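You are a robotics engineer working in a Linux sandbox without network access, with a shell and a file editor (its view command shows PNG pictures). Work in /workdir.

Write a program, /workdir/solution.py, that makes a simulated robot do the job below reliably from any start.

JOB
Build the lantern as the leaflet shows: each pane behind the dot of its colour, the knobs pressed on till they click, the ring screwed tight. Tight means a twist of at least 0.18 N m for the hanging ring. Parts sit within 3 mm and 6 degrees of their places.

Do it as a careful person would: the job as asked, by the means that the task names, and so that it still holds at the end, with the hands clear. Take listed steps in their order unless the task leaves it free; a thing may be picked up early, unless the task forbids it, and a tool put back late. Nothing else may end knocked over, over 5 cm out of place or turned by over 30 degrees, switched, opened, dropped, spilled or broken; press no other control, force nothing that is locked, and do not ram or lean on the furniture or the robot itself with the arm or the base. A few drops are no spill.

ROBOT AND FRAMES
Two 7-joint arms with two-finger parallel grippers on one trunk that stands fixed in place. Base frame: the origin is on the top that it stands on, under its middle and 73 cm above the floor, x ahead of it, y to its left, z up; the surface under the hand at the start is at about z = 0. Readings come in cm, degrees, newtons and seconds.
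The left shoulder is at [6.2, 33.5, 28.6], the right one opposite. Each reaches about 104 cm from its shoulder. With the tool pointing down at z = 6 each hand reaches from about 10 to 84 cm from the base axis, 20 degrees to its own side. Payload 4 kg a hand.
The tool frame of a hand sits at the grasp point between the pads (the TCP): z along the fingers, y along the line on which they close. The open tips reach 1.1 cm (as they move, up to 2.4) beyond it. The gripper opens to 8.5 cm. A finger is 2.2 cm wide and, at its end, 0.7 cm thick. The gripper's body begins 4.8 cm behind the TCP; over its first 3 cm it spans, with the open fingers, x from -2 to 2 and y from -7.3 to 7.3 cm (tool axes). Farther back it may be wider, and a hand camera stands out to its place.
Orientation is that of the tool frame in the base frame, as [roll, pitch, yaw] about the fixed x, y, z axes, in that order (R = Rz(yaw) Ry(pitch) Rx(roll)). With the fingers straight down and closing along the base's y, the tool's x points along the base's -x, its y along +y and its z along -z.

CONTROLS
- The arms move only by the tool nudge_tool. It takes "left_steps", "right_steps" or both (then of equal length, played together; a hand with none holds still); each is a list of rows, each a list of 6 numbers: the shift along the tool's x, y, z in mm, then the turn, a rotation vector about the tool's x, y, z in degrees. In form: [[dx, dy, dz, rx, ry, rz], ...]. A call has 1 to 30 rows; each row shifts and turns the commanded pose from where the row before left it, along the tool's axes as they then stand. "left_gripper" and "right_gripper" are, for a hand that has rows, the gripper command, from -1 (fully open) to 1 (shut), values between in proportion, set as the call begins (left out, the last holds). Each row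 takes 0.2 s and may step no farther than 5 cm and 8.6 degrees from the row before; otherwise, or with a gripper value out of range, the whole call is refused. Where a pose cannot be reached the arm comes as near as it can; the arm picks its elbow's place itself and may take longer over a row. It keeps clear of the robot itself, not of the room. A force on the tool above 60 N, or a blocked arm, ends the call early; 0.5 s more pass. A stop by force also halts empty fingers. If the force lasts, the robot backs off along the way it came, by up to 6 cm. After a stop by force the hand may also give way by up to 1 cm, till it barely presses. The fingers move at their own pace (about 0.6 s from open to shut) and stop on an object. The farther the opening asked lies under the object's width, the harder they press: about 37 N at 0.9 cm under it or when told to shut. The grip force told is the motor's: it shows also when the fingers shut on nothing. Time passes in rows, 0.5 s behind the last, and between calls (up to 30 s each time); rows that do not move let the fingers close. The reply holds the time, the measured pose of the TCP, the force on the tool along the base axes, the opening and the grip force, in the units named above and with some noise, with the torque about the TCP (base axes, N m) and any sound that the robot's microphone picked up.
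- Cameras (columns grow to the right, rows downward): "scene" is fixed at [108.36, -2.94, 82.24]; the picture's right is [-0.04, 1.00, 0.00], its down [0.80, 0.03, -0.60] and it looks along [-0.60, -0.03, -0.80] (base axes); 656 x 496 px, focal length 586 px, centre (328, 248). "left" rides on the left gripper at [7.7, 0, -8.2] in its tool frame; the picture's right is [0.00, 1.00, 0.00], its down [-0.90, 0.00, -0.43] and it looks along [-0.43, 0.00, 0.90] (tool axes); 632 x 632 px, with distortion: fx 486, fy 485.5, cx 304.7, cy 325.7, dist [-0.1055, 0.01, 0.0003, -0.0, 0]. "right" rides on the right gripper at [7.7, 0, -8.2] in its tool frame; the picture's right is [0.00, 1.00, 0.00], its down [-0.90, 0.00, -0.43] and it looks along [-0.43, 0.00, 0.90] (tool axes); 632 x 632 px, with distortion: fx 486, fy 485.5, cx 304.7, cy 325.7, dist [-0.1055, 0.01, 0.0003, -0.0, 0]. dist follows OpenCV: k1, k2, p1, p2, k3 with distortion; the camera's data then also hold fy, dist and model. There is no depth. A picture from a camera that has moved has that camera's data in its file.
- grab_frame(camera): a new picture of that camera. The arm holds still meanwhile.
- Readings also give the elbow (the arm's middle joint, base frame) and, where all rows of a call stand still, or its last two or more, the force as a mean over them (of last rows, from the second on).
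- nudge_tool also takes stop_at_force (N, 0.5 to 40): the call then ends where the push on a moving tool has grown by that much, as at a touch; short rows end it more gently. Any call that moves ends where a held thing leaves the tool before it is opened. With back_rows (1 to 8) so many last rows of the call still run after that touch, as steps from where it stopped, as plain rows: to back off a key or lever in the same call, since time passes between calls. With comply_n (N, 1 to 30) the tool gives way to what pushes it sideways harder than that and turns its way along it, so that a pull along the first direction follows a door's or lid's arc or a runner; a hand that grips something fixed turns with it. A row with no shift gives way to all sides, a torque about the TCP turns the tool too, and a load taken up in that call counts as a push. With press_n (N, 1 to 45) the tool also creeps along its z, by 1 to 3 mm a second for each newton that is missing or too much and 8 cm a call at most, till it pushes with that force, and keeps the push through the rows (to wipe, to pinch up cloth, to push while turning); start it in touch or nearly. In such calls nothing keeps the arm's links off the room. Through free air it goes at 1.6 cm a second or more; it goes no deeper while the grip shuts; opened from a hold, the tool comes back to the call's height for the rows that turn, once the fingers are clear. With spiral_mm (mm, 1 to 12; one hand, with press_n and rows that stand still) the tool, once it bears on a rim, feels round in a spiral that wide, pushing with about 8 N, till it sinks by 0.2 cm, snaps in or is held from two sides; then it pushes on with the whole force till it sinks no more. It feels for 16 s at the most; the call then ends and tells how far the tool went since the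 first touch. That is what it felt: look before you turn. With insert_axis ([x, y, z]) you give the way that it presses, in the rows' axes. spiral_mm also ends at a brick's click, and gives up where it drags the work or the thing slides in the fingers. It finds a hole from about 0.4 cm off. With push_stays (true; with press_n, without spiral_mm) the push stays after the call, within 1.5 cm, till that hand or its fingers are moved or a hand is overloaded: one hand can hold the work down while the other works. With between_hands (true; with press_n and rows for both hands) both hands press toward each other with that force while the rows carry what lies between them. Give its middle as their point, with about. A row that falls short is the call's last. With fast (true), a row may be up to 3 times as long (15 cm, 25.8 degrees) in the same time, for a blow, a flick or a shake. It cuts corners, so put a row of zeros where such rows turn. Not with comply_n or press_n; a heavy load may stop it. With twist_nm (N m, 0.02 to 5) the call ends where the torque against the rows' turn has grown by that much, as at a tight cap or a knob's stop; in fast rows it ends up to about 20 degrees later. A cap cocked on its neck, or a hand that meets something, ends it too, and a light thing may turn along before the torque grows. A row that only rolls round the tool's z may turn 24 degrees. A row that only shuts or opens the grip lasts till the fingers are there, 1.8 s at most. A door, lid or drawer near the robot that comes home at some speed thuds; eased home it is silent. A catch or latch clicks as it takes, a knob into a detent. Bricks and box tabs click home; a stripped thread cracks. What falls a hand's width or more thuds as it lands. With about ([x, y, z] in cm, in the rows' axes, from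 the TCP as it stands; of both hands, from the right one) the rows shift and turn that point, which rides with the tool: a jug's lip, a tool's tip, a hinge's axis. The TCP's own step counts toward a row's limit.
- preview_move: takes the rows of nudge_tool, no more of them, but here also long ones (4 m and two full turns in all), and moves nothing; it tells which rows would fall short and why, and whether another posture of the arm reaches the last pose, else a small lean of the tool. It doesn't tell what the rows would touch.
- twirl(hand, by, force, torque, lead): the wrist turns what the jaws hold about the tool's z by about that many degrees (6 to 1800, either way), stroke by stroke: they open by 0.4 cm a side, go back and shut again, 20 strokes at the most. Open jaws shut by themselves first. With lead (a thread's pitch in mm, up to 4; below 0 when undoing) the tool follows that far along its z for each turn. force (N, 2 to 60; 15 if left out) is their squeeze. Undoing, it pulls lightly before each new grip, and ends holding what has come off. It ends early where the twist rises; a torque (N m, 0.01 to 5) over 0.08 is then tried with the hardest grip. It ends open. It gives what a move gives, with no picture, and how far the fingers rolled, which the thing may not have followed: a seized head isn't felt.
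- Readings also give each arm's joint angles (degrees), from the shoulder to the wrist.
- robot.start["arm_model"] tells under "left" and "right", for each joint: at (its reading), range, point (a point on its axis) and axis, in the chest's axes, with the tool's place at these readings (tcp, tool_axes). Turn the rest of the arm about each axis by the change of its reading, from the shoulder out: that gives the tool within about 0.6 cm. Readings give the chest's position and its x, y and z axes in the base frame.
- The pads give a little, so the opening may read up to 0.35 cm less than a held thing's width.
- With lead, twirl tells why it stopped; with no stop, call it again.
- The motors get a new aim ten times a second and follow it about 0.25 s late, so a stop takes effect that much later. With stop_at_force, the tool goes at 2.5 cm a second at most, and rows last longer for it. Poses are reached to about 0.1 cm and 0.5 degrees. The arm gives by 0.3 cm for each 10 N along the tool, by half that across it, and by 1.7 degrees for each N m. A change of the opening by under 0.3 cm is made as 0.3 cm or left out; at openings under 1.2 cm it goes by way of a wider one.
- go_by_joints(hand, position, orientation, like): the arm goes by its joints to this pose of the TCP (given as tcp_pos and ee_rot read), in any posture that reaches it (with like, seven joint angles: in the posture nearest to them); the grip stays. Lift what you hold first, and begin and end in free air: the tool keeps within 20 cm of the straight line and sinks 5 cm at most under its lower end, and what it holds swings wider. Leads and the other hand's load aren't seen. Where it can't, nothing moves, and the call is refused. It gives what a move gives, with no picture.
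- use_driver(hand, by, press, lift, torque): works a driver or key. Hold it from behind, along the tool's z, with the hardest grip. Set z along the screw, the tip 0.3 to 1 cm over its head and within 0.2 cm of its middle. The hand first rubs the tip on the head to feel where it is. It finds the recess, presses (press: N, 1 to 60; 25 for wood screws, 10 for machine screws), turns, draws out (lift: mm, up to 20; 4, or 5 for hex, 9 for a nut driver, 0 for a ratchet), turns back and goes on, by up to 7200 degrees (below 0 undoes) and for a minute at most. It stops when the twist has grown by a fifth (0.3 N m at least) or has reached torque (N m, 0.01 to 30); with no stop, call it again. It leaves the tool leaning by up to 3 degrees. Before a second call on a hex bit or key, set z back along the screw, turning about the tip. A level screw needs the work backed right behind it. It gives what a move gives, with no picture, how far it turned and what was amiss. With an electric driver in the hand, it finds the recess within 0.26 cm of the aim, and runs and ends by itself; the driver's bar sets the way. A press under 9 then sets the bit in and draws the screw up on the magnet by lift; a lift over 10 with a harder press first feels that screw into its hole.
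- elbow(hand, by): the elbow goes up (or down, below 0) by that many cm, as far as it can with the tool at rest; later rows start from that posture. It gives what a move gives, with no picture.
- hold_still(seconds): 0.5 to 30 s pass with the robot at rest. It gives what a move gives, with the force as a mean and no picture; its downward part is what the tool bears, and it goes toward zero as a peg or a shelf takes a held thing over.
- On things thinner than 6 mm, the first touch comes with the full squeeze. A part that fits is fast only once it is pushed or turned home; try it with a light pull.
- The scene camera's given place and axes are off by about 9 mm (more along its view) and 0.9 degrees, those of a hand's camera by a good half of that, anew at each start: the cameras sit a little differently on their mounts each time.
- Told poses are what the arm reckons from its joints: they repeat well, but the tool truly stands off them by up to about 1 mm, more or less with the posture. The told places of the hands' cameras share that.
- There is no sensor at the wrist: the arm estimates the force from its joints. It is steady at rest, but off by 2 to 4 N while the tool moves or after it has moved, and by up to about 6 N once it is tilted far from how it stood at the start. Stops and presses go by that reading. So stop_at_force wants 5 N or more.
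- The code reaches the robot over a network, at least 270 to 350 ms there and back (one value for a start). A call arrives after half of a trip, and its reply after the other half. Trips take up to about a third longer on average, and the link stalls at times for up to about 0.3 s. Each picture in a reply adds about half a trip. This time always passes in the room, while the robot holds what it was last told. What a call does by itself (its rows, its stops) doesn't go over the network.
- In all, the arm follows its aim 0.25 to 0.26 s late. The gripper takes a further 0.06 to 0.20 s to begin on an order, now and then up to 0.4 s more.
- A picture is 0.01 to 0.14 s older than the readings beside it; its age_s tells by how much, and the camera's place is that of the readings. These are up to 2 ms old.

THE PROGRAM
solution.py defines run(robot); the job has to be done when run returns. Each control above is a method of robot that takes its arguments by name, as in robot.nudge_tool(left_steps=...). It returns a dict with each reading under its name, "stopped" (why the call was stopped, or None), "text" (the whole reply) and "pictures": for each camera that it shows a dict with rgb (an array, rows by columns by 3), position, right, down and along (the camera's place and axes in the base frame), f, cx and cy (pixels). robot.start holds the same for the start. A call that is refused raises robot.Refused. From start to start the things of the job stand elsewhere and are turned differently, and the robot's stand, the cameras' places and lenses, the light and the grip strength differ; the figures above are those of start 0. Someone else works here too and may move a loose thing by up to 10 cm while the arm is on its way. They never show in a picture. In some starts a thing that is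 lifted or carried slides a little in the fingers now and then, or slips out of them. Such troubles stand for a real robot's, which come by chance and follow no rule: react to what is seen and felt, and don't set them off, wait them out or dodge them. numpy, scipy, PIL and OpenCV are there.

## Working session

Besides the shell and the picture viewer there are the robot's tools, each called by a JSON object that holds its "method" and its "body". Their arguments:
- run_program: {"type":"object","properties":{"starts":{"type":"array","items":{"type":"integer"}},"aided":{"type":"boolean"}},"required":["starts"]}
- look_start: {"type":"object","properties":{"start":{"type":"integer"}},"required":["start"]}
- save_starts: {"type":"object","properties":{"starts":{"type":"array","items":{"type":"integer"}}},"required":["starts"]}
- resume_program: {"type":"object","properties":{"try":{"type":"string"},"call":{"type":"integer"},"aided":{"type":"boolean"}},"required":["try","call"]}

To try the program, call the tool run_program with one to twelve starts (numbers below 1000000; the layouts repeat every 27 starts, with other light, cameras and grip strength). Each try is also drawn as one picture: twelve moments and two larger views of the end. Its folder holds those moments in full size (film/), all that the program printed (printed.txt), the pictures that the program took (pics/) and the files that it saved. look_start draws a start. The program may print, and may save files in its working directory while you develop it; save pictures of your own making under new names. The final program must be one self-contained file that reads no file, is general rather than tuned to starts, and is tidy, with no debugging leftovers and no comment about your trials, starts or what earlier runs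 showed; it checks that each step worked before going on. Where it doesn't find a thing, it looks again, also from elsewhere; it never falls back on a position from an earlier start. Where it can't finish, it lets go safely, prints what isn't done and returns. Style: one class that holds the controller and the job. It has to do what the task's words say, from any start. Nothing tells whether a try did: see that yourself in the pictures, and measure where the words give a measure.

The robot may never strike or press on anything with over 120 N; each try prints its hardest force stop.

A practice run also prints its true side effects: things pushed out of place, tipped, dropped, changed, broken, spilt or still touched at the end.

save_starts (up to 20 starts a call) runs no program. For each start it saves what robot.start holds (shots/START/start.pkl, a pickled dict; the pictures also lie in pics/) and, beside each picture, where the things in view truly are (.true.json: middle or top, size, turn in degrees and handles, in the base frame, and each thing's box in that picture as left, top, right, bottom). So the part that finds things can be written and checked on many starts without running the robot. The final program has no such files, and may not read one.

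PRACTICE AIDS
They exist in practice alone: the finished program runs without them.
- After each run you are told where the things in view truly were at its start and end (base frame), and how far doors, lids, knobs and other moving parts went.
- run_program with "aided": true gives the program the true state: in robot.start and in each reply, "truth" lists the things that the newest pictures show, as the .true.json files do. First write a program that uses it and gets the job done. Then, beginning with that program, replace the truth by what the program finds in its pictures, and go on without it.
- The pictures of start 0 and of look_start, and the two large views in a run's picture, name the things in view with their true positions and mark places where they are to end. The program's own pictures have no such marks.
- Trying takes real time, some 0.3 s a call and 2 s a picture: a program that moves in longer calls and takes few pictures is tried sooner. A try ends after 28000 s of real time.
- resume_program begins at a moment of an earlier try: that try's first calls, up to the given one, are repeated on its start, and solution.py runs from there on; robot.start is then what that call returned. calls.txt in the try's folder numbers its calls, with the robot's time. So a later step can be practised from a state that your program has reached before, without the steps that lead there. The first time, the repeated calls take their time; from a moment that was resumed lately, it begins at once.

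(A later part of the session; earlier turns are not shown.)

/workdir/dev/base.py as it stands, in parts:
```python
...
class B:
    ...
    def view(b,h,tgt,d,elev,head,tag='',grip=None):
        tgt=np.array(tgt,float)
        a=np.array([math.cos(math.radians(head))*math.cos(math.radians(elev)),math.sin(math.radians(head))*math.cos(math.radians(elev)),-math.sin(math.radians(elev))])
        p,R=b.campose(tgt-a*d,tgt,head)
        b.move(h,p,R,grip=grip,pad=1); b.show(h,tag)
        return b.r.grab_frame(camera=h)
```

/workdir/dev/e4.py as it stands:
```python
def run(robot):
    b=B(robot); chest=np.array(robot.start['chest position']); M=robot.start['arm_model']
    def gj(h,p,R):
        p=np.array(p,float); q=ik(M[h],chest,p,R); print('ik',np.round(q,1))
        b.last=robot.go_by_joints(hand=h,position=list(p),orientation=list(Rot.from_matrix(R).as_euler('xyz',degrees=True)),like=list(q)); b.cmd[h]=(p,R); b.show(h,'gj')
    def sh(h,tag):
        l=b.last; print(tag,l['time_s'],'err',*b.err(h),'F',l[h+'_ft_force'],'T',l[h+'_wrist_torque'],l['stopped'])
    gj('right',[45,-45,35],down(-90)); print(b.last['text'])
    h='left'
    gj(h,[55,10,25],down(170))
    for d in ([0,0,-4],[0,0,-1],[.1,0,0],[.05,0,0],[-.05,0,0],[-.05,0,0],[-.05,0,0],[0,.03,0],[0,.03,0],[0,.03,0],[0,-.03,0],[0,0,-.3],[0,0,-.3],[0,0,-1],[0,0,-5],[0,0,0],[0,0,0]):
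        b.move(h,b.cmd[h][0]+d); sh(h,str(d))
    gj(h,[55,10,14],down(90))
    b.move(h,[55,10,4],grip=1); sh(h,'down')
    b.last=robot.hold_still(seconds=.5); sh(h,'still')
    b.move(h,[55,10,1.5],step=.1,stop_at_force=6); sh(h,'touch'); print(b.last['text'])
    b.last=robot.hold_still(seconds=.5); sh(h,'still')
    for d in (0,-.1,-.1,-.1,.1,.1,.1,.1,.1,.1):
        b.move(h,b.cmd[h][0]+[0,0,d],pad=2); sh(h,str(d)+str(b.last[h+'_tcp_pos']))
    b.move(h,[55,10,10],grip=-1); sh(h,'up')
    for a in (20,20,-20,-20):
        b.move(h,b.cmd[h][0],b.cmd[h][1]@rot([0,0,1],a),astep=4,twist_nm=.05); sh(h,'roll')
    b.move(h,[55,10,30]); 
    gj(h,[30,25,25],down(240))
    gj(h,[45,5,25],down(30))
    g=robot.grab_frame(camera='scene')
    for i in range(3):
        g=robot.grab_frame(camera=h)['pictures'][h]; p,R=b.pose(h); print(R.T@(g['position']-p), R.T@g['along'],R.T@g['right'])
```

```bash
cd /workdir; mkdir -p src; cat > src/a_geometry.py <<'E'
"""Builds the stained-glass lantern of the leaflet with a two-armed robot.

Every part is described by a few convex pieces. Their outlines are fitted to the pictures of the
hand cameras to find the part on the table, in the fingers and on its seat; the same pieces keep the
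hands clear of the room. Lengths are in cm, angles in degrees, poses are 4 x 4 matrices.
"""
import itertools
import math
from types import SimpleNamespace

import cv2
import numpy as np
from scipy import ndimage
from scipy.spatial import ConvexHull
from scipy.spatial.transform import Rotation

X, Y, Z = np.eye(3)
HANDS = ('left', 'right')
OTHER = {'left': 'right', 'right': 'left'}


# ---------------------------------------------------------------- poses

def shift(offset):
    pose = np.eye(4)
    pose[:3, 3] = offset
    return pose


def turn(axis, degrees=1.0):
    """Rotation by the vector axis * degrees."""
    pose = np.eye(4)
    pose[:3, :3] = cv2.Rodrigues(np.asarray(axis, float) * math.radians(degrees))[0]
    return pose


def pose_of(origin, y, z):
    """The pose at origin with this z axis and a y axis as near to y as can be."""
    z = unit(z)
    y = unit(y - z * (z @ y))
    pose = shift(origin)
    pose[:3, :3] = np.column_stack([np.cross(y, z), y, z])
    return pose


def moved(pose, offset, rotation=(0, 0, 0)):
    """The pose, shifted and turned about its own origin, both along the base axes."""
    result = turn(rotation) @ pose
    result[:3, 3] = pose[:3, 3] + offset
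    return result


def inverse(pose):
    return np.linalg.inv(pose)


def carry(pose, points):
    return np.asarray(points, float) @ pose[:3, :3].T + pose[:3, 3]


def difference(start, goal):
    """Shift and rotation vector from one pose to another, along the base axes."""
    rotation = Rotation.from_matrix(goal[:3, :3] @ start[:3, :3].T).as_rotvec(degrees=True)
    return goal[:3, 3] - start[:3, 3], rotation


def distance(a, b):
    return float(np.linalg.norm(a[:3, 3] - b[:3, 3]))


def unit(vector):
    return np.asarray(vector, float) / np.linalg.norm(vector)


def heading(degrees):
    return np.array([math.cos(math.radians(degrees)), math.sin(math.radians(degrees)), 0.0])


def bearing(vector):
    return math.degrees(math.atan2(vector[1], vector[0]))


def angle(a, b):
    return math.degrees(math.acos(np.clip(unit(a) @ unit(b), -1, 1)))


def tilt(pose):
    return angle(pose[:3, 2], Z)


# ---------------------------------------------------------------- shapes

def circle(radius, height, sides=24):
    return np.array([radius * heading(360 * i / sides) + height * Z for i in range(sides)])


def lathe(*profile, sides=24):
    """A convex solid of revolution from (radius, height) pairs."""
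    return np.vstack([circle(radius, height, sides) for radius, height in profile])


def box(xs, ys, zs):
    return np.array(list(itertools.product(xs, ys, zs)), float)


def around(points, count, first=0.0):
    """Copies of a piece, spread evenly round the z axis."""
    return [carry(turn(Z, first + 360 * i / count), points) for i in range(count)]


def hoop(section, count):
    """Convex segments of a ring about z whose cross-section is given as (radius, height) pairs."""
    half = 180 / count
    stretch = 1 + math.radians(half) ** 2 / 3
    return around([r * stretch * heading(a) + h * Z for r, h in section for a in (-half, half)], count)


def solid(pieces):
    """The faces of convex pieces: rows of outward normal and offset, and each piece's first row."""
    faces = [np.unique(ConvexHull(piece).equations.round(4), axis=0) for piece in pieces]
    return np.vstack(faces), np.cumsum([0] + [len(f) for f in faces[:-1]])


def depth_outside(body, points):
    """About how far each point lies outside a solid; below zero within it."""
    faces, firsts = body
    return np.maximum.reduceat(points @ faces[:, :3].T + faces[:, 3], firsts, axis=1).min(axis=1)


def behind(body, eye, points):
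    """Which points a solid hides from the eye."""
    faces, firsts = body
    start = faces[:, :3] @ eye + faces[:, 3]
    rate = (points - eye) @ faces[:, :3].T + 1e-9
    crossing = -start / rate
    enters = np.maximum.reduceat(np.where(rate < 0, crossing, 0), firsts, axis=1)
    leaves = np.minimum.reduceat(np.where(rate > 0, crossing, 0.99), firsts, axis=1)
    return (enters < np.minimum(leaves, 0.99)).any(axis=1)


def skin(pieces, spacing=0.9):
    """Points that cover the surface of convex pieces."""
    points = []
    for piece in pieces:
        for a, b, c in piece[ConvexHull(piece).simplices]:
            n = math.ceil(max(np.linalg.norm([b - a, c - a, c - b], axis=1)) / spacing)
            i, j = np.nonzero(np.add.outer(np.arange(n + 1), np.arange(n + 1)) <= n)
            points.append(a + np.outer(i, b - a) / n + np.outer(j, c - a) / n)
    points = np.vstack(points)
    return points[np.unique(np.round(points / (0.6 * spacing)), axis=0, return_index=True)[1]]


def model(name, looks, bulk, core, rests, **details):
    """A kind of thing.

    looks: (material, convex piece) pairs whose outline is looked for; bulk: coarse pieces that hide
    and obstruct; core: (material, point) pairs that a search tests; rests: the poses it may lie in.
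    """
    ends = np.cumsum([0] + [len(piece) for _, piece in looks])
    return SimpleNamespace(
        name=name, points=np.vstack([piece for _, piece in looks]), core=core, rests=rests,
        pieces=[(material, a, b) for (material, _), a, b in zip(looks, ends, ends[1:])],
        body=solid(bulk), skin=skin(bulk), **details)


def made_of(material, pieces):
    return [(material, np.asarray(piece, float)) for piece in pieces]


def spun(pose, span, step):
    return [turn(Z, yaw) @ pose for yaw in np.arange(0, span, step)]


def on_side(height, slope=0.0):
    """Poses of a thing that lies on its side with its origin at this height."""
    return spun(shift(height * Z) @ turn(X, 90 + slope), 360, 20)


def along_axis(*heights):
    return [height * Z for height in heights]


def grip(height, closing, width, cover):
    """A way to hold a part: where on its axis, along which of its axes (None: any way across), how
    wide it is there and how far the finger tips pass that point when it stands."""
    return SimpleNamespace(height=height, closing=closing, width=width, cover=cover)


UPRIGHT = [np.eye(4)]
BOARD = 0.8
FLOOR, POST_TOP, COLLAR, PIN_TOP = 1.8, 12.6, 13.8, 15.2
PIN_CIRCLE, DOT_CIRCLE, GROOVE = 8.1, 7.7, 6.13
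DOT_COLOURS = ('red', 'gold', 'green', 'blue') * 2
PEG = made_of('gold', [lathe((0.38, FLOOR), (0.38, 3.3), (0.28, 3.4), sides=12)])
PINS = made_of('gold', around(lathe((0.6, 13.4), (0.6, COLLAR), sides=12) + PIN_CIRCLE * X, 4, 45)
               + around(lathe((0.22, COLLAR), (0.22, 15.05), (0.14, PIN_TOP), sides=8) + PIN_CIRCLE * X, 4, 45))
DOTS = list(zip(DOT_COLOURS, around(circle(0.63, FLOOR + 0.05, 16) + DOT_CIRCLE * X, 8, 22.5)))
FRAME = model(
    'frame', DOTS + PINS + PEG,
    [lathe((9.4, 0), (9.4, FLOOR), sides=8)]
    + around(box((5.95, 7.05), (-0.8, 0.8), (FLOOR, POST_TOP)), 8)
    + around(box((7.8, 8.4), (-0.3, 0.3), (FLOOR, 13.4)), 4, 45),
    [(colour, dot.mean(axis=0)) for colour, dot in DOTS] + made_of('gold', around([PIN_CIRCLE, 0, COLLAR], 4, 45)),
    spun(np.eye(4), 180, 3))
FRAME.skin = np.vstack([FRAME.skin] + [piece for _, piece in PINS])

CANDLESTICK = model(
    'candlestick',
    made_of('gold', [lathe((1.9, 0), (1.9, 0.4)), lathe((0.88, 0.4), (0.88, 1.8), (0.55, 2.6)),
                     lathe((0.55, 2.6), (0.85, 3.45), (0.55, 4.3)), lathe((0.55, 4.3), (1.0, 4.8)),
                     lathe((1.9, 4.8), (1.9, 5.2)), lathe((1.33, 5.2), (1.33, 7.5))]),
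    [lathe((1.9, 0), (1.9, 0.4), sides=8), lathe((0.85, 0.4), (0.85, 4.8), sides=6),
     lathe((1.9, 4.8), (1.9, 5.2), sides=8), lathe((1.33, 5.2), (1.33, 7.5), sides=8)],
    made_of('gold', [*along_axis(1, 2, 3.5, 5, 6, 7), *circle(1.3, 0.3, 6), *circle(1.3, 5, 6), *circle(0.8, 7, 6)]),
    UPRIGHT + on_side(1.9), symmetry=0,
    grips=[grip(6.95, None, 2.66, 1.3), grip(2.9, None, 1.75, None), grip(0.2, None, 3.8, None)])

PAN = model(
    'drip pan', made_of('steel', hoop([(2.8, 1.1), (2.45, 1.1), (1.42, 0.25)], 20)),
    [lathe((2.8, 0), (2.8, 1.1), sides=10)], made_of('steel', circle(2.1, 0.7, 12)),
    UPRIGHT, symmetry=0, grips=[grip(0.65, None, 5.6, 0.45)])

CANDLE = model(
    'candle', made_of('wax', [lathe((1.0, 0), (1.0, 4.7), (0.1, 5.0))]),
    [lathe((1.0, 0), (1.0, 5.0), sides=8)],
    made_of('wax', [*circle(0.5, 1.4, 3), *circle(0.5, 2.5, 3), *circle(0.5, 3.5, 3), *circle(0.5, 4.5, 3)]),
    UPRIGHT + on_side(1.0), symmetry=0, grips=[grip(3.9, None, 2.0, 0.8), grip(2.3, None, 2.0, None)])

SHEET = box((-2.2, 2.2), (-0.15, 0.15), (0, 12))
PANES = {colour: model(
    f'{colour} pane'.replace('gold', 'yellow'), made_of(colour, [SHEET]), [SHEET],
    made_of(colour, box((-1.7, 0, 1.7), (0,), (3, 6, 9, 10.5, 11.6))),
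    spun(np.eye(4), 180, 10) + on_side(0.15), symmetry=180, grips=[grip(11.0, Y, 0.3, 0.8)])
    for colour in DOT_COLOURS}

STAR = [shift([4.39, 0, 1.7]) @ turn(Y, 42) @ turn(Z, 45 * i) for i in range(4)]
STARS = [piece for pose in STAR
         for piece in around(carry(pose, [0.85 * X, 0.41 * Y, -0.85 * X, -0.41 * Y]), 8, 22.5)]
STUD = lathe((0.29, 6.2), (0.29, 8.25), (0.2, 8.4), sides=12)
ROOF = model(
    'roof', made_of('gold', STARS + [STUD]),
    [lathe((7.35, 0), (7.35, 0.3), sides=8), lathe((6.1, 0.3), (2.3, 3.4), sides=8),
     lathe((2.6, 3.4), (2.6, 3.8), sides=8), lathe((1.55, 3.8), (1.55, 6.2), sides=8)]
    + around(lathe((0.9, 0), (0.9, 0.3), sides=6) + PIN_CIRCLE * X, 4, 45),
    made_of('gold', around([4.39, 0, 1.7], 8, 22.5) + along_axis(7.3))
    + made_of('steel', around([6.3, 0, 0.3], 8, 22.5)),
    spun(np.eye(4), 45, 5), symmetry=90, grips=[grip(5.2, None, 3.1, 1.0)])
ROOF.skin = np.vstack([ROOF.skin, STUD])

KNOB = model(
    'knob', made_of('gold', [lathe((0.75, 0), (0.75, 1.2), (0.6, 1.6), (0.33, 1.95), (0.05, 2.15))]),
    [lathe((0.75, 0), (0.75, 1.3), (0.2, 2.1), sides=6)],
    made_of('gold', [*circle(0.5, 0.3, 4), *circle(0.5, 1.1, 4), *along_axis(1.8)]),
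    UPRIGHT + on_side(0.75), symmetry=0, grips=[grip(0.95, None, 1.5, 0.55), grip(1.05, Z, 2.15, None)])

TOOTH = [[r, y, 1.0] for r in (1.75, 2.05) for y in (-0.42, 0.42)] + [[1.75, 0, 1.7], [2.05, 0, 1.7]]
CROWN = model(
    'crown', made_of('gold', hoop([(1.65, 0), (2.12, 0), (2.12, 1), (1.65, 1)], 16) + around(TOOTH, 12)),
    hoop([(1.65, 0), (2.1, 0), (2.1, 1.4), (1.65, 1.4)], 6), made_of('gold', circle(1.9, 0.8, 12)),
    spun(np.eye(4), 30, 10), symmetry=0, grips=[grip(0.65, None, 4.24, 0.45)])

HOOD = model(
    'smoke hood', made_of('copper', [lathe((2.6, 0), (2.6, 0.6), (0.35, 1.2))]),
    [lathe((2.6, 0), (2.6, 0.6), (0.4, 1.2), sides=10)], made_of('copper', [*circle(2.1, 0.6, 8), *circle(1, 0.8, 4)]),
    UPRIGHT, symmetry=0, grips=[grip(0.4, None, 5.2, 0.28)])

LOOP = shift(3.05 * Z) @ turn(X, 90)
RING = model(
    'ring', made_of('gold', [lathe((0.9, 0), (0.9, 1.2), (0.5, 1.75))] + [
        carry(LOOP, piece) for piece in hoop([(1.2 + x, y) for x, y, _ in circle(0.24, 0, 8)], 12)]),
    [lathe((0.9, 0), (0.9, 1.2), (0.5, 1.75), sides=6), carry(LOOP, lathe((1.44, -0.22), (1.44, 0.22), sides=8))],
    made_of('gold', [*circle(0.5, 0.3, 4), *circle(0.5, 1.1, 4), *carry(LOOP, circle(1.2, 0, 10))]),
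    spun(np.eye(4), 180, 20) + on_side(1.0, 10), symmetry=180,
    grips=[grip(3.3, Y, 0.48, 1.0), grip(3.05, X, 2.88, None), grip(0.6, X, 1.8, None)])
E
cat > src/b_vision.py <<'E'


# ---------------------------------------------------------------- the hand

def finger_reach(width):
    """How far the finger tips pass the TCP at this opening."""
    return math.sqrt(5.75 ** 2 - (width / 2 - 0.55) ** 2) - 3.32


@functools.lru_cache(maxsize=None)
def gripper(width):
    """The hand in its tool frame at an opening: fingers, links, body, wrist and camera."""
    tip, inner = finger_reach(width), width / 2
    finger = [box((-1.1, 1.1), (inner, inner + 0.75), (tip - 3.8, tip)),
              np.vstack([box((-0.8, 0.8), (inner + 0.5, inner + 1.2), (tip - 1.2,)),
                         box((-1.3, 1.3), (inner + 0.1, inner + 1.6), (tip - 4.0,))]),
              np.vstack([box((-1.95, 1.95), (inner, inner + 1.6), (tip - 4.4,)),
                         box((-1.3, 1.3), (inner + 3.3,), (tip - 4.8, tip - 6.0)),
                         box((-1.95, 1.95), (0.8, 6.8), (-9.0,))])]
    pieces = finger + [piece * [1, -1, 1] for piece in finger] + [
        box((-3.2, 3.2), (-3.0, 3.0), (-9.0, -6.2)), lathe((4.9, -9.0), (4.9, -36.0), sides=8),
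        box((3.0, 10.4), (-2.8, 2.8), (-13.5, -7.2))]
    return SimpleNamespace(body=solid(pieces), in_view=solid(pieces[:7]), pieces=pieces, corners=np.vstack(pieces))


# ---------------------------------------------------------------- pictures

TABLE_TINT = np.array([0.875, 1.0, 0.9], np.float32)
CELL = 0.4
GRID_X, GRID_Y = np.arange(0, 96, CELL), np.arange(-72, 60, CELL)


def ramp(values, zero, one):
    return np.clip((values - zero) / (one - zero), 0, 1)


def band(values, low, high, soft):
    return ramp(values, low - soft, low) * ramp(values, high + soft, high)


def table_colour(rgb):
    """The mean colour of the mint table top in a picture, or None if little of it shows."""
    pixels = cv2.blur(rgb, (5, 5))[::4, ::4].reshape(-1, 3).astype(np.float32) + 1
    red, blue = pixels[:, 0] / pixels[:, 1], pixels[:, 2] / pixels[:, 1]
    mint = (red > 0.76) & (red < 0.945) & (blue > 0.76) & (blue < 1.0) & (pixels[:, 1] > 95)
    return np.median(pixels[mint], axis=0) if mint.mean() > 0.08 else None


def likeness(view, material):
    """For each pixel, from 0 to 1, how much it looks like a material."""
    if material not in view.maps:
        r, g, b = view.colours
        top = np.maximum(np.maximum(r, g), b) + 0.04
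        warm, yellow = (r - g) / top, (g - b) / top
        rules = {
            'gold': lambda: ramp(yellow, 0.22, 0.42) * band(warm, 0.02, 0.38, 0.1),
            'red': lambda: ramp(warm - 1.5 * np.maximum(yellow, 0), 0.06, 0.3),
            'green': lambda: ramp(-warm, 0.15, 0.33) * ramp(yellow, 0.08, 0.2),
            'blue': lambda: ramp(-yellow, 0.06, 0.28) * ramp(warm, 0.1, 0.0),
            'copper': lambda: ramp(warm, 0.27, 0.37) * ramp(yellow, 0.03, 0.1),
            'wax': lambda: band(warm, -0.02, 0.07, 0.05) * band(yellow, 0.06, 0.18, 0.04) * ramp(g, 0.5, 0.8),
            'steel': lambda: band(warm, -0.06, 0.04, 0.05) * ramp(yellow, 0.08, 0.03) * ramp(g, 0.4, 0.7),
            'table': lambda: band(warm, -0.17, -0.09, 0.04) * band(yellow, 0.06, 0.15, 0.04) * ramp(g, 0.4, 0.6),
            'paper': lambda: band(warm, -0.03, 0.06, 0.04) * band(yellow, -0.03, 0.06, 0.04) * ramp(g, 0.55, 0.8),
        }
        view.maps[material] = rules[material]().astype(np.float32)
    return view.maps[material]


def project(view, points):
    """Base-frame points in pixels of an ideal lens, counted from the picture's centre."""
    local = (points - view.camera[:3, 3]) @ view.camera[:3, :3]
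    return view.focus * local[..., :2] / np.maximum(local[..., 2:], 0.5)


def to_pixels(view, ideal):
    k1, k2, p1, p2, _ = view.distortion
    x, y = np.moveaxis(ideal / view.focus, -1, 0)
    r2 = np.minimum(x * x + y * y, 2.0)
    scale = 1 + k1 * r2 + k2 * r2 * r2
    bent = [x * scale + 2 * p1 * x * y + p2 * (r2 + 2 * x * x), y * scale + p1 * (r2 + 2 * y * y) + 2 * p2 * x * y]
    return (np.stack(bent, axis=-1) * view.focus + view.centre).astype(np.float32)


def sample(image, pixels):
    """The image's values at a 2-D array of pixel places; zero outside it."""
    return cv2.remap(image, pixels, None, cv2.INTER_LINEAR)


def unmasked(view):
    """Where a picture is not covered by the camera's own hand."""
    if 'free' not in view.maps:
        free = np.ones(view.colours[0].shape, np.uint8)
        tool, hand = view.hands[view.hand]
        for piece in hand.pieces[:7]:
            cv2.fillConvexPoly(free, cv2.convexHull(to_pixels(view, project(view, carry(tool, piece))).astype(np.int32)), 0)
        view.maps['free'] = cv2.erode(free, np.ones((9, 9))).astype(np.float32)
    return view.maps['free']


def outline(view, kind, pose, spacing=3.0):
    """Points of a thing's outline in a picture: in its own frame, with normals and piece numbers."""
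    ideal = project(view, carry(pose, kind.points))
    corner = np.maximum(ideal.min(axis=0), -450) - 4
    size = np.maximum(np.minimum(ideal.max(axis=0), 450) + 5 - corner, 1).astype(int)
    ideal = (ideal - corner).astype(np.float32)
    mask = np.zeros((size[1] * 2, size[0] * 2), np.uint8)
    edges = []
    for number, (_, first, last) in enumerate(kind.pieces):
        hull = cv2.convexHull(ideal[first:last], returnPoints=False)[:, 0] + first
        cv2.fillConvexPoly(mask, (ideal[hull] * 32).astype(np.int32), 1, shift=4)
        edges += zip(hull, [*hull[1:], hull[0]], itertools.repeat(number))
    a, b, numbers = np.array(edges).T
    step = ideal[b] - ideal[a]
    length = np.minimum(np.linalg.norm(step, axis=1), 1000)
    ends = np.cumsum(length)
    places = np.arange(spacing / 2, ends[-1], spacing)
    edge = np.searchsorted(ends, places)
    share = 1 - (ends[edge] - places)[:, None] / length[edge, None]
    normals = step[edge, ::-1] * [1, -1] / np.linalg.norm(step[edge], axis=1)[:, None]
    column, row = np.round(2 * (ideal[a[edge]] + share * step[edge] + 1.2 * normals)).astype(int).T
    keep = (column >= 0) & (row >= 0) & (column < mask.shape[1]) & (row < mask.shape[0])
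    keep[keep] = mask[row[keep], column[keep]] == 0
    points = kind.points[a[edge]] * (1 - share) + kind.points[b[edge]] * share
    return points[keep], normals[keep], numbers[edge][keep]


def match_edges(view, kind, pose, reach, screens):
    """Looks across a thing's expected outline, up to reach pixels, for the edge of its material."""
    points, normals, numbers = outline(view, kind, pose)
    world = carry(pose, points)
    ideal = project(view, world)
    pixels = to_pixels(view, ideal)
    keep = np.all((pixels > 6) & (pixels < np.array(view.colours[0].shape[::-1]) - 7), axis=1)
    for body, body_pose in screens + [(hand.in_view, tool) for tool, hand in view.hands.values()]:
        local = inverse(body_pose)
        keep[keep] = ~behind(body, carry(local, view.camera[:3, 3]), carry(local, world[keep]))
    points, normals, numbers, ideal = points[keep], normals[keep], numbers[keep], ideal[keep]
    offsets = np.arange(-reach - 3, reach + 4.0)
    profiles = np.zeros((len(points), len(offsets)), np.float32)
    lines = to_pixels(view, ideal[:, None] + normals[:, None] * offsets[:, None])
    materials = np.array([material for material, _, _ in kind.pieces])[numbers]
    for material in set(materials):
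        profiles[materials == material] = sample(likeness(view, material), lines[materials == material])
    fall = ndimage.correlate1d(profiles, np.array([0.4, 0.6, 0, -0.6, -0.4]), axis=1)[:, 2:-2]
    best = np.argmax(fall[:, 1:-1] * (1 - 0.4 * np.abs(offsets[3:-3]) / (reach + 1)), axis=1)
    before, peak, after = (fall[np.arange(len(best)), best + i] for i in range(3))
    offset = best - reach + np.clip((after - before) / (2 * np.maximum(2 * peak - before - after, 1e-3)), -0.5, 0.5)
    return SimpleNamespace(view=view, points=points, normals=normals, numbers=numbers, offset=offset,
                           found=ideal + normals * offset[:, None], weight=ramp(peak, 0.15, 0.45))


def misfit(match, pose, view=None):
    """How many pixels the outline at a pose lies off the matched edges."""
    return np.sum((project(view or match.view, carry(pose, match.points)) - match.found) * match.normals, axis=1)


def robust_fit(errors, weights, values, slack, scale):
    """Gauss-Newton steps that shrink errors(values), heed outliers little and keep values near zero."""
    for _ in range(3):
        error = errors(values)
        slopes = np.column_stack([(errors(values + 0.01 * e) - error) / 0.01 for e in np.eye(len(values))])
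        weighted = slopes.T * (0.3 * weights / (1 + (error / scale) ** 2) ** 2)
        stiffness = np.diag(1 / np.square(slack))
        values = values - np.linalg.solve(weighted @ slopes + stiffness, weighted @ error + stiffness @ values)
    return values


def agreement(matches):
    """The share of a thing's visible outline that the pictures bear out."""
    borne = sum(np.sum(m.weight * ramp(np.abs(m.offset), 2.5, 1.2)) for m in matches)
    return float(borne / (sum(len(m.weight) for m in matches) + 8))


def fit(views, kind, pose, slack, screens, axes=np.eye(3), reaches=(10, 7, 5, 3, 3)):
    """Fits a thing's pose to pictures. slack: how far it may well shift along and turn about axes."""
    def posed(values):
        return moved(pose, axes @ values[:3], axes @ values[3:])

    values = np.zeros(6)
    for reach in reaches:
        matches = [match_edges(view, kind, posed(values), reach, screens) for view in views]
        values = robust_fit(lambda v: np.concatenate([misfit(m, posed(v)) for m in matches]),
                            np.concatenate([m.weight for m in matches]), values, slack, 0.6 * reach)
    return posed(values), agreement([match_edges(view, kind, posed(values), 3, screens) for view in views])


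def layers(views):
    """Returns layer(material, level): a map of the table at the height level * CELL that tells for
    each cell how much the pictures agree on that material there."""
    @functools.lru_cache(maxsize=3)
    def lines_of_sight(level):
        points = np.stack(np.meshgrid(GRID_X, GRID_Y, [level * CELL], indexing='ij'), axis=-1)[:, :, 0]
        pixels = [to_pixels(view, project(view, points)) for view in views]
        return pixels, [sample(unmasked(view), p) for view, p in zip(views, pixels)]

    @functools.lru_cache(maxsize=None)
    def layer(material, level):
        pixels, seen = lines_of_sight(level)
        votes = sum(sample(likeness(view, material), p) * s for view, p, s in zip(views, pixels, seen))
        return votes / np.maximum(sum(seen), min(2, len(views)))
    return layer


def guesses(layer, kind, region, supports):
    """Poses within a region of the table where a thing's core points lie in its materials, best first."""
    found = []
    for rest, support in itertools.product(kind.rests, supports):
        score = np.zeros(region.shape, np.float32)
        for material, point in kind.core:
            i, j, level = np.round((carry(rest, point) + support * Z) / CELL).astype(int)
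            score += np.roll(layer(material, level), (-i, -j), axis=(0, 1))
        score = cv2.GaussianBlur(score, (3, 3), 0.6) * region / len(kind.core)
        for _ in range(3):
            i, j = np.unravel_index(np.argmax(score), score.shape)
            found.append((score[i, j], shift([GRID_X[i], GRID_Y[j], support]) @ rest))
            score[max(i - 5, 0):i + 6, max(j - 5, 0):j + 6] = 0
    return [pose for score, pose in sorted(found, key=lambda f: -f[0]) if score > 0.25]
E
sed -i 's/^import itertools/import functools\nimport itertools/' src/a_geometry.py
cat > tmp/off.py <<'E'
import sys,time,json,glob,os
src=''.join(open(f).read() for f in sorted(glob.glob('/workdir/src/[ab]_*.py')))
exec(compile(src,'core','exec'))
def mkview(path,cal=np.zeros(6),width=8.5):
    c=json.load(open(path.replace('.png','.json'))); rgb=cv2.imread(path)[:,:,::-1].copy()
    hand='left' if 'left' in os.path.basename(path) else 'right'
    told=pose_of(c['position'],np.array(c['down']),np.array(c['along']))
    mount=pose_of([7.62,0,-8.05] if hand=='left' else [7.68,.11,-8.16],np.array([-.9025,0,-.4308]),np.array([-.4308,0,.9025]))
    tc=table_colour(rgb)
    if tc is None: tc=np.array([140,160,144],np.float32)
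    col=cv2.GaussianBlur(rgb.astype(np.float32),(3,3),0.6)*(TABLE_TINT/tc)
    return SimpleNamespace(hand=hand,rgb=rgb,told=told,camera=told@shift(cal[:3])@turn(cal[3:6]),focus=np.array([c['f'],c['fy']]),centre=np.array([c['cx'],c['cy']]),distortion=c['dist'],colours=cv2.split(col),maps={},hands={hand:(told@inverse(mount),gripper(round(width,1)))})
def draw(view,items,screens=[],sc=1,crop=None,mat=None):
    im=view.rgb[:,:,::-1].copy() if mat is None else cv2.cvtColor((likeness(view,mat)*255).astype(np.uint8),cv2.COLOR_GRAY2BGR)
    x0=y0=0
    if crop:
        c=to_pixels(view,project(view,carry(items[0][1],items[0][0].points))); c=(c.min(0)+c.max(0))/2
        x0,y0=np.clip(c-crop/2,0,632-crop).astype(int); im=im[y0:y0+crop,x0:x0+crop]
    im=cv2.resize(im,None,fx=sc,fy=sc,interpolation=cv2.INTER_CUBIC)
    for kind,pose in items:
        m=match_edges(view,kind,pose,3,screens); px=to_pixels(view,project(view,carry(pose,m.points)))
        for p,w,o in zip(px,m.weight,m.offset):
            cv2.circle(im,tuple((((p-[x0,y0]+.5)*sc-.5)*8).astype(int)),8 if sc>1 else 4,(255,255,0) if w>.5 and abs(o)<1.5 else (255,0,255),-1,cv2.LINE_AA,3)
    return im
def grid(ims,cols,f='/workdir/tmp/s.png'):
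    ims=list(ims); H=max(i.shape[0] for i in ims); W=max(i.shape[1] for i in ims)
    ims=[np.pad(i,((0,H-i.shape[0]+2),(0,W-i.shape[1]+2),(0,0))) for i in ims]
    while len(ims)%cols: ims.append(ims[0]*0)
    cv2.imwrite(f,np.vstack([np.hstack(ims[i:i+cols]) for i in range(0,len(ims),cols)]))
def desc(T): return f"{T[:3,3].round(2)} tilt {tilt(T):.1f} yaw {bearing(T[:3,0]):.1f} ax {bearing(T[:3,2]):.0f}"
E
cat > tmp/t1.py <<'E'
exec(open('/workdir/tmp/off.py').read())
P='/workdir/runs/005_start0/pics/'; cal=np.load('/workdir/tmp/cal0.npy')
V=lambda n: mkview(P+n+'_left.png',cal)
def find(views,kind,sup=(0,.8),slack=(1,1,.4,8,8,20)):
    t=time.time(); L=layers(views); g=guesses(L,kind,np.ones((len(GRID_X),len(GRID_Y)),np.float32),sup); t1=time.time()
    sc=sorted(g[:30],key=lambda p:-sum((m.weight).sum() for m in [match_edges(v,kind,p,6,[]) for v in views]))
    r=sorted([fit(views,kind,p,slack,[]) for p in sc[:4]],key=lambda r:-r[1]); print(kind.name,len(g),'%.1f %.1f'%(t1-t,time.time()-t1),[(desc(p),round(q,2)) for p,q in r[:2]])
    return kind,r[0][0]
ims=[]
vs=[V('003'),V('008')]; f=find(vs,FRAME,(0,)); ims.append(draw(vs[1],[f],[(FRAME.body,f[1])]))
vs=[V(n) for n in ('022','024','030','033','039','045')]
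it=[find(vs,k) for k in (CANDLESTICK,PAN,CANDLE,ROOF,CROWN,HOOD,RING)]
ims+=[draw(v,it) for v in vs[:5]]
grid(ims,3)
E
python3 tmp/t1.py
```

```text
frame 6 0.1 0.1 [('[ 4.301e+01 -3.720e+00  2.000e-02] tilt 0.2 yaw 133.8 ax 22', 0.88), ('[ 4.301e+01 -3.720e+00  2.000e-02] tilt 0.2 yaw 133.8 ax 22', 0.88)]
candlestick 114 0.5 0.3 [('[37.29 12.69  0.83] tilt 0.4 yaw -2.5 ax -64', 0.85), ('[37.29 12.69  0.83] tilt 0.4 yaw -2.5 ax -63', 0.85)]
drip pan 6 0.1 0.2 [('[40.73 22.23  0.84] tilt 1.3 yaw 1.0 ax 175', 0.9), ('[40.73 22.23  0.84] tilt 1.3 yaw 2.8 ax 173', 0.9)]
candle 114 0.3 0.2 [('[22.   -7.22  0.61] tilt 92.0 yaw -139.3 ax 131', 0.51), ('[25.35 18.08  0.82] tilt 0.2 yaw -22.8 ax 53', 0.51)]
roof 18 0.2 0.4 [('[14.61 12.13  0.79] tilt 0.2 yaw 0.2 ax 155', 0.58), ('[14.61 12.13  0.79] tilt 0.2 yaw 0.2 ax 149', 0.57)]
crown 18 0.1 0.4 [('[31.41 25.52  0.82] tilt 1.8 yaw 12.0 ax 26', 0.86), ('[31.41 25.52  0.82] tilt 1.7 yaw 12.2 ax 24', 0.86)]
smoke hood 6 0.1 0.2 [('[24.55 31.16  0.88] tilt 3.4 yaw 1.9 ax -18', 0.91), ('[24.54 31.16  0.87] tilt 3.4 yaw 2.4 ax -18', 0.91)]
ring 162 0.4 0.3 [('[39.37 13.61  2.69] tilt 111.9 yaw -57.1 ax -150', 0.16), ('[38.03 14.7   2.56] tilt 112.7 yaw -4.6 ax -102', 0.13)]
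```

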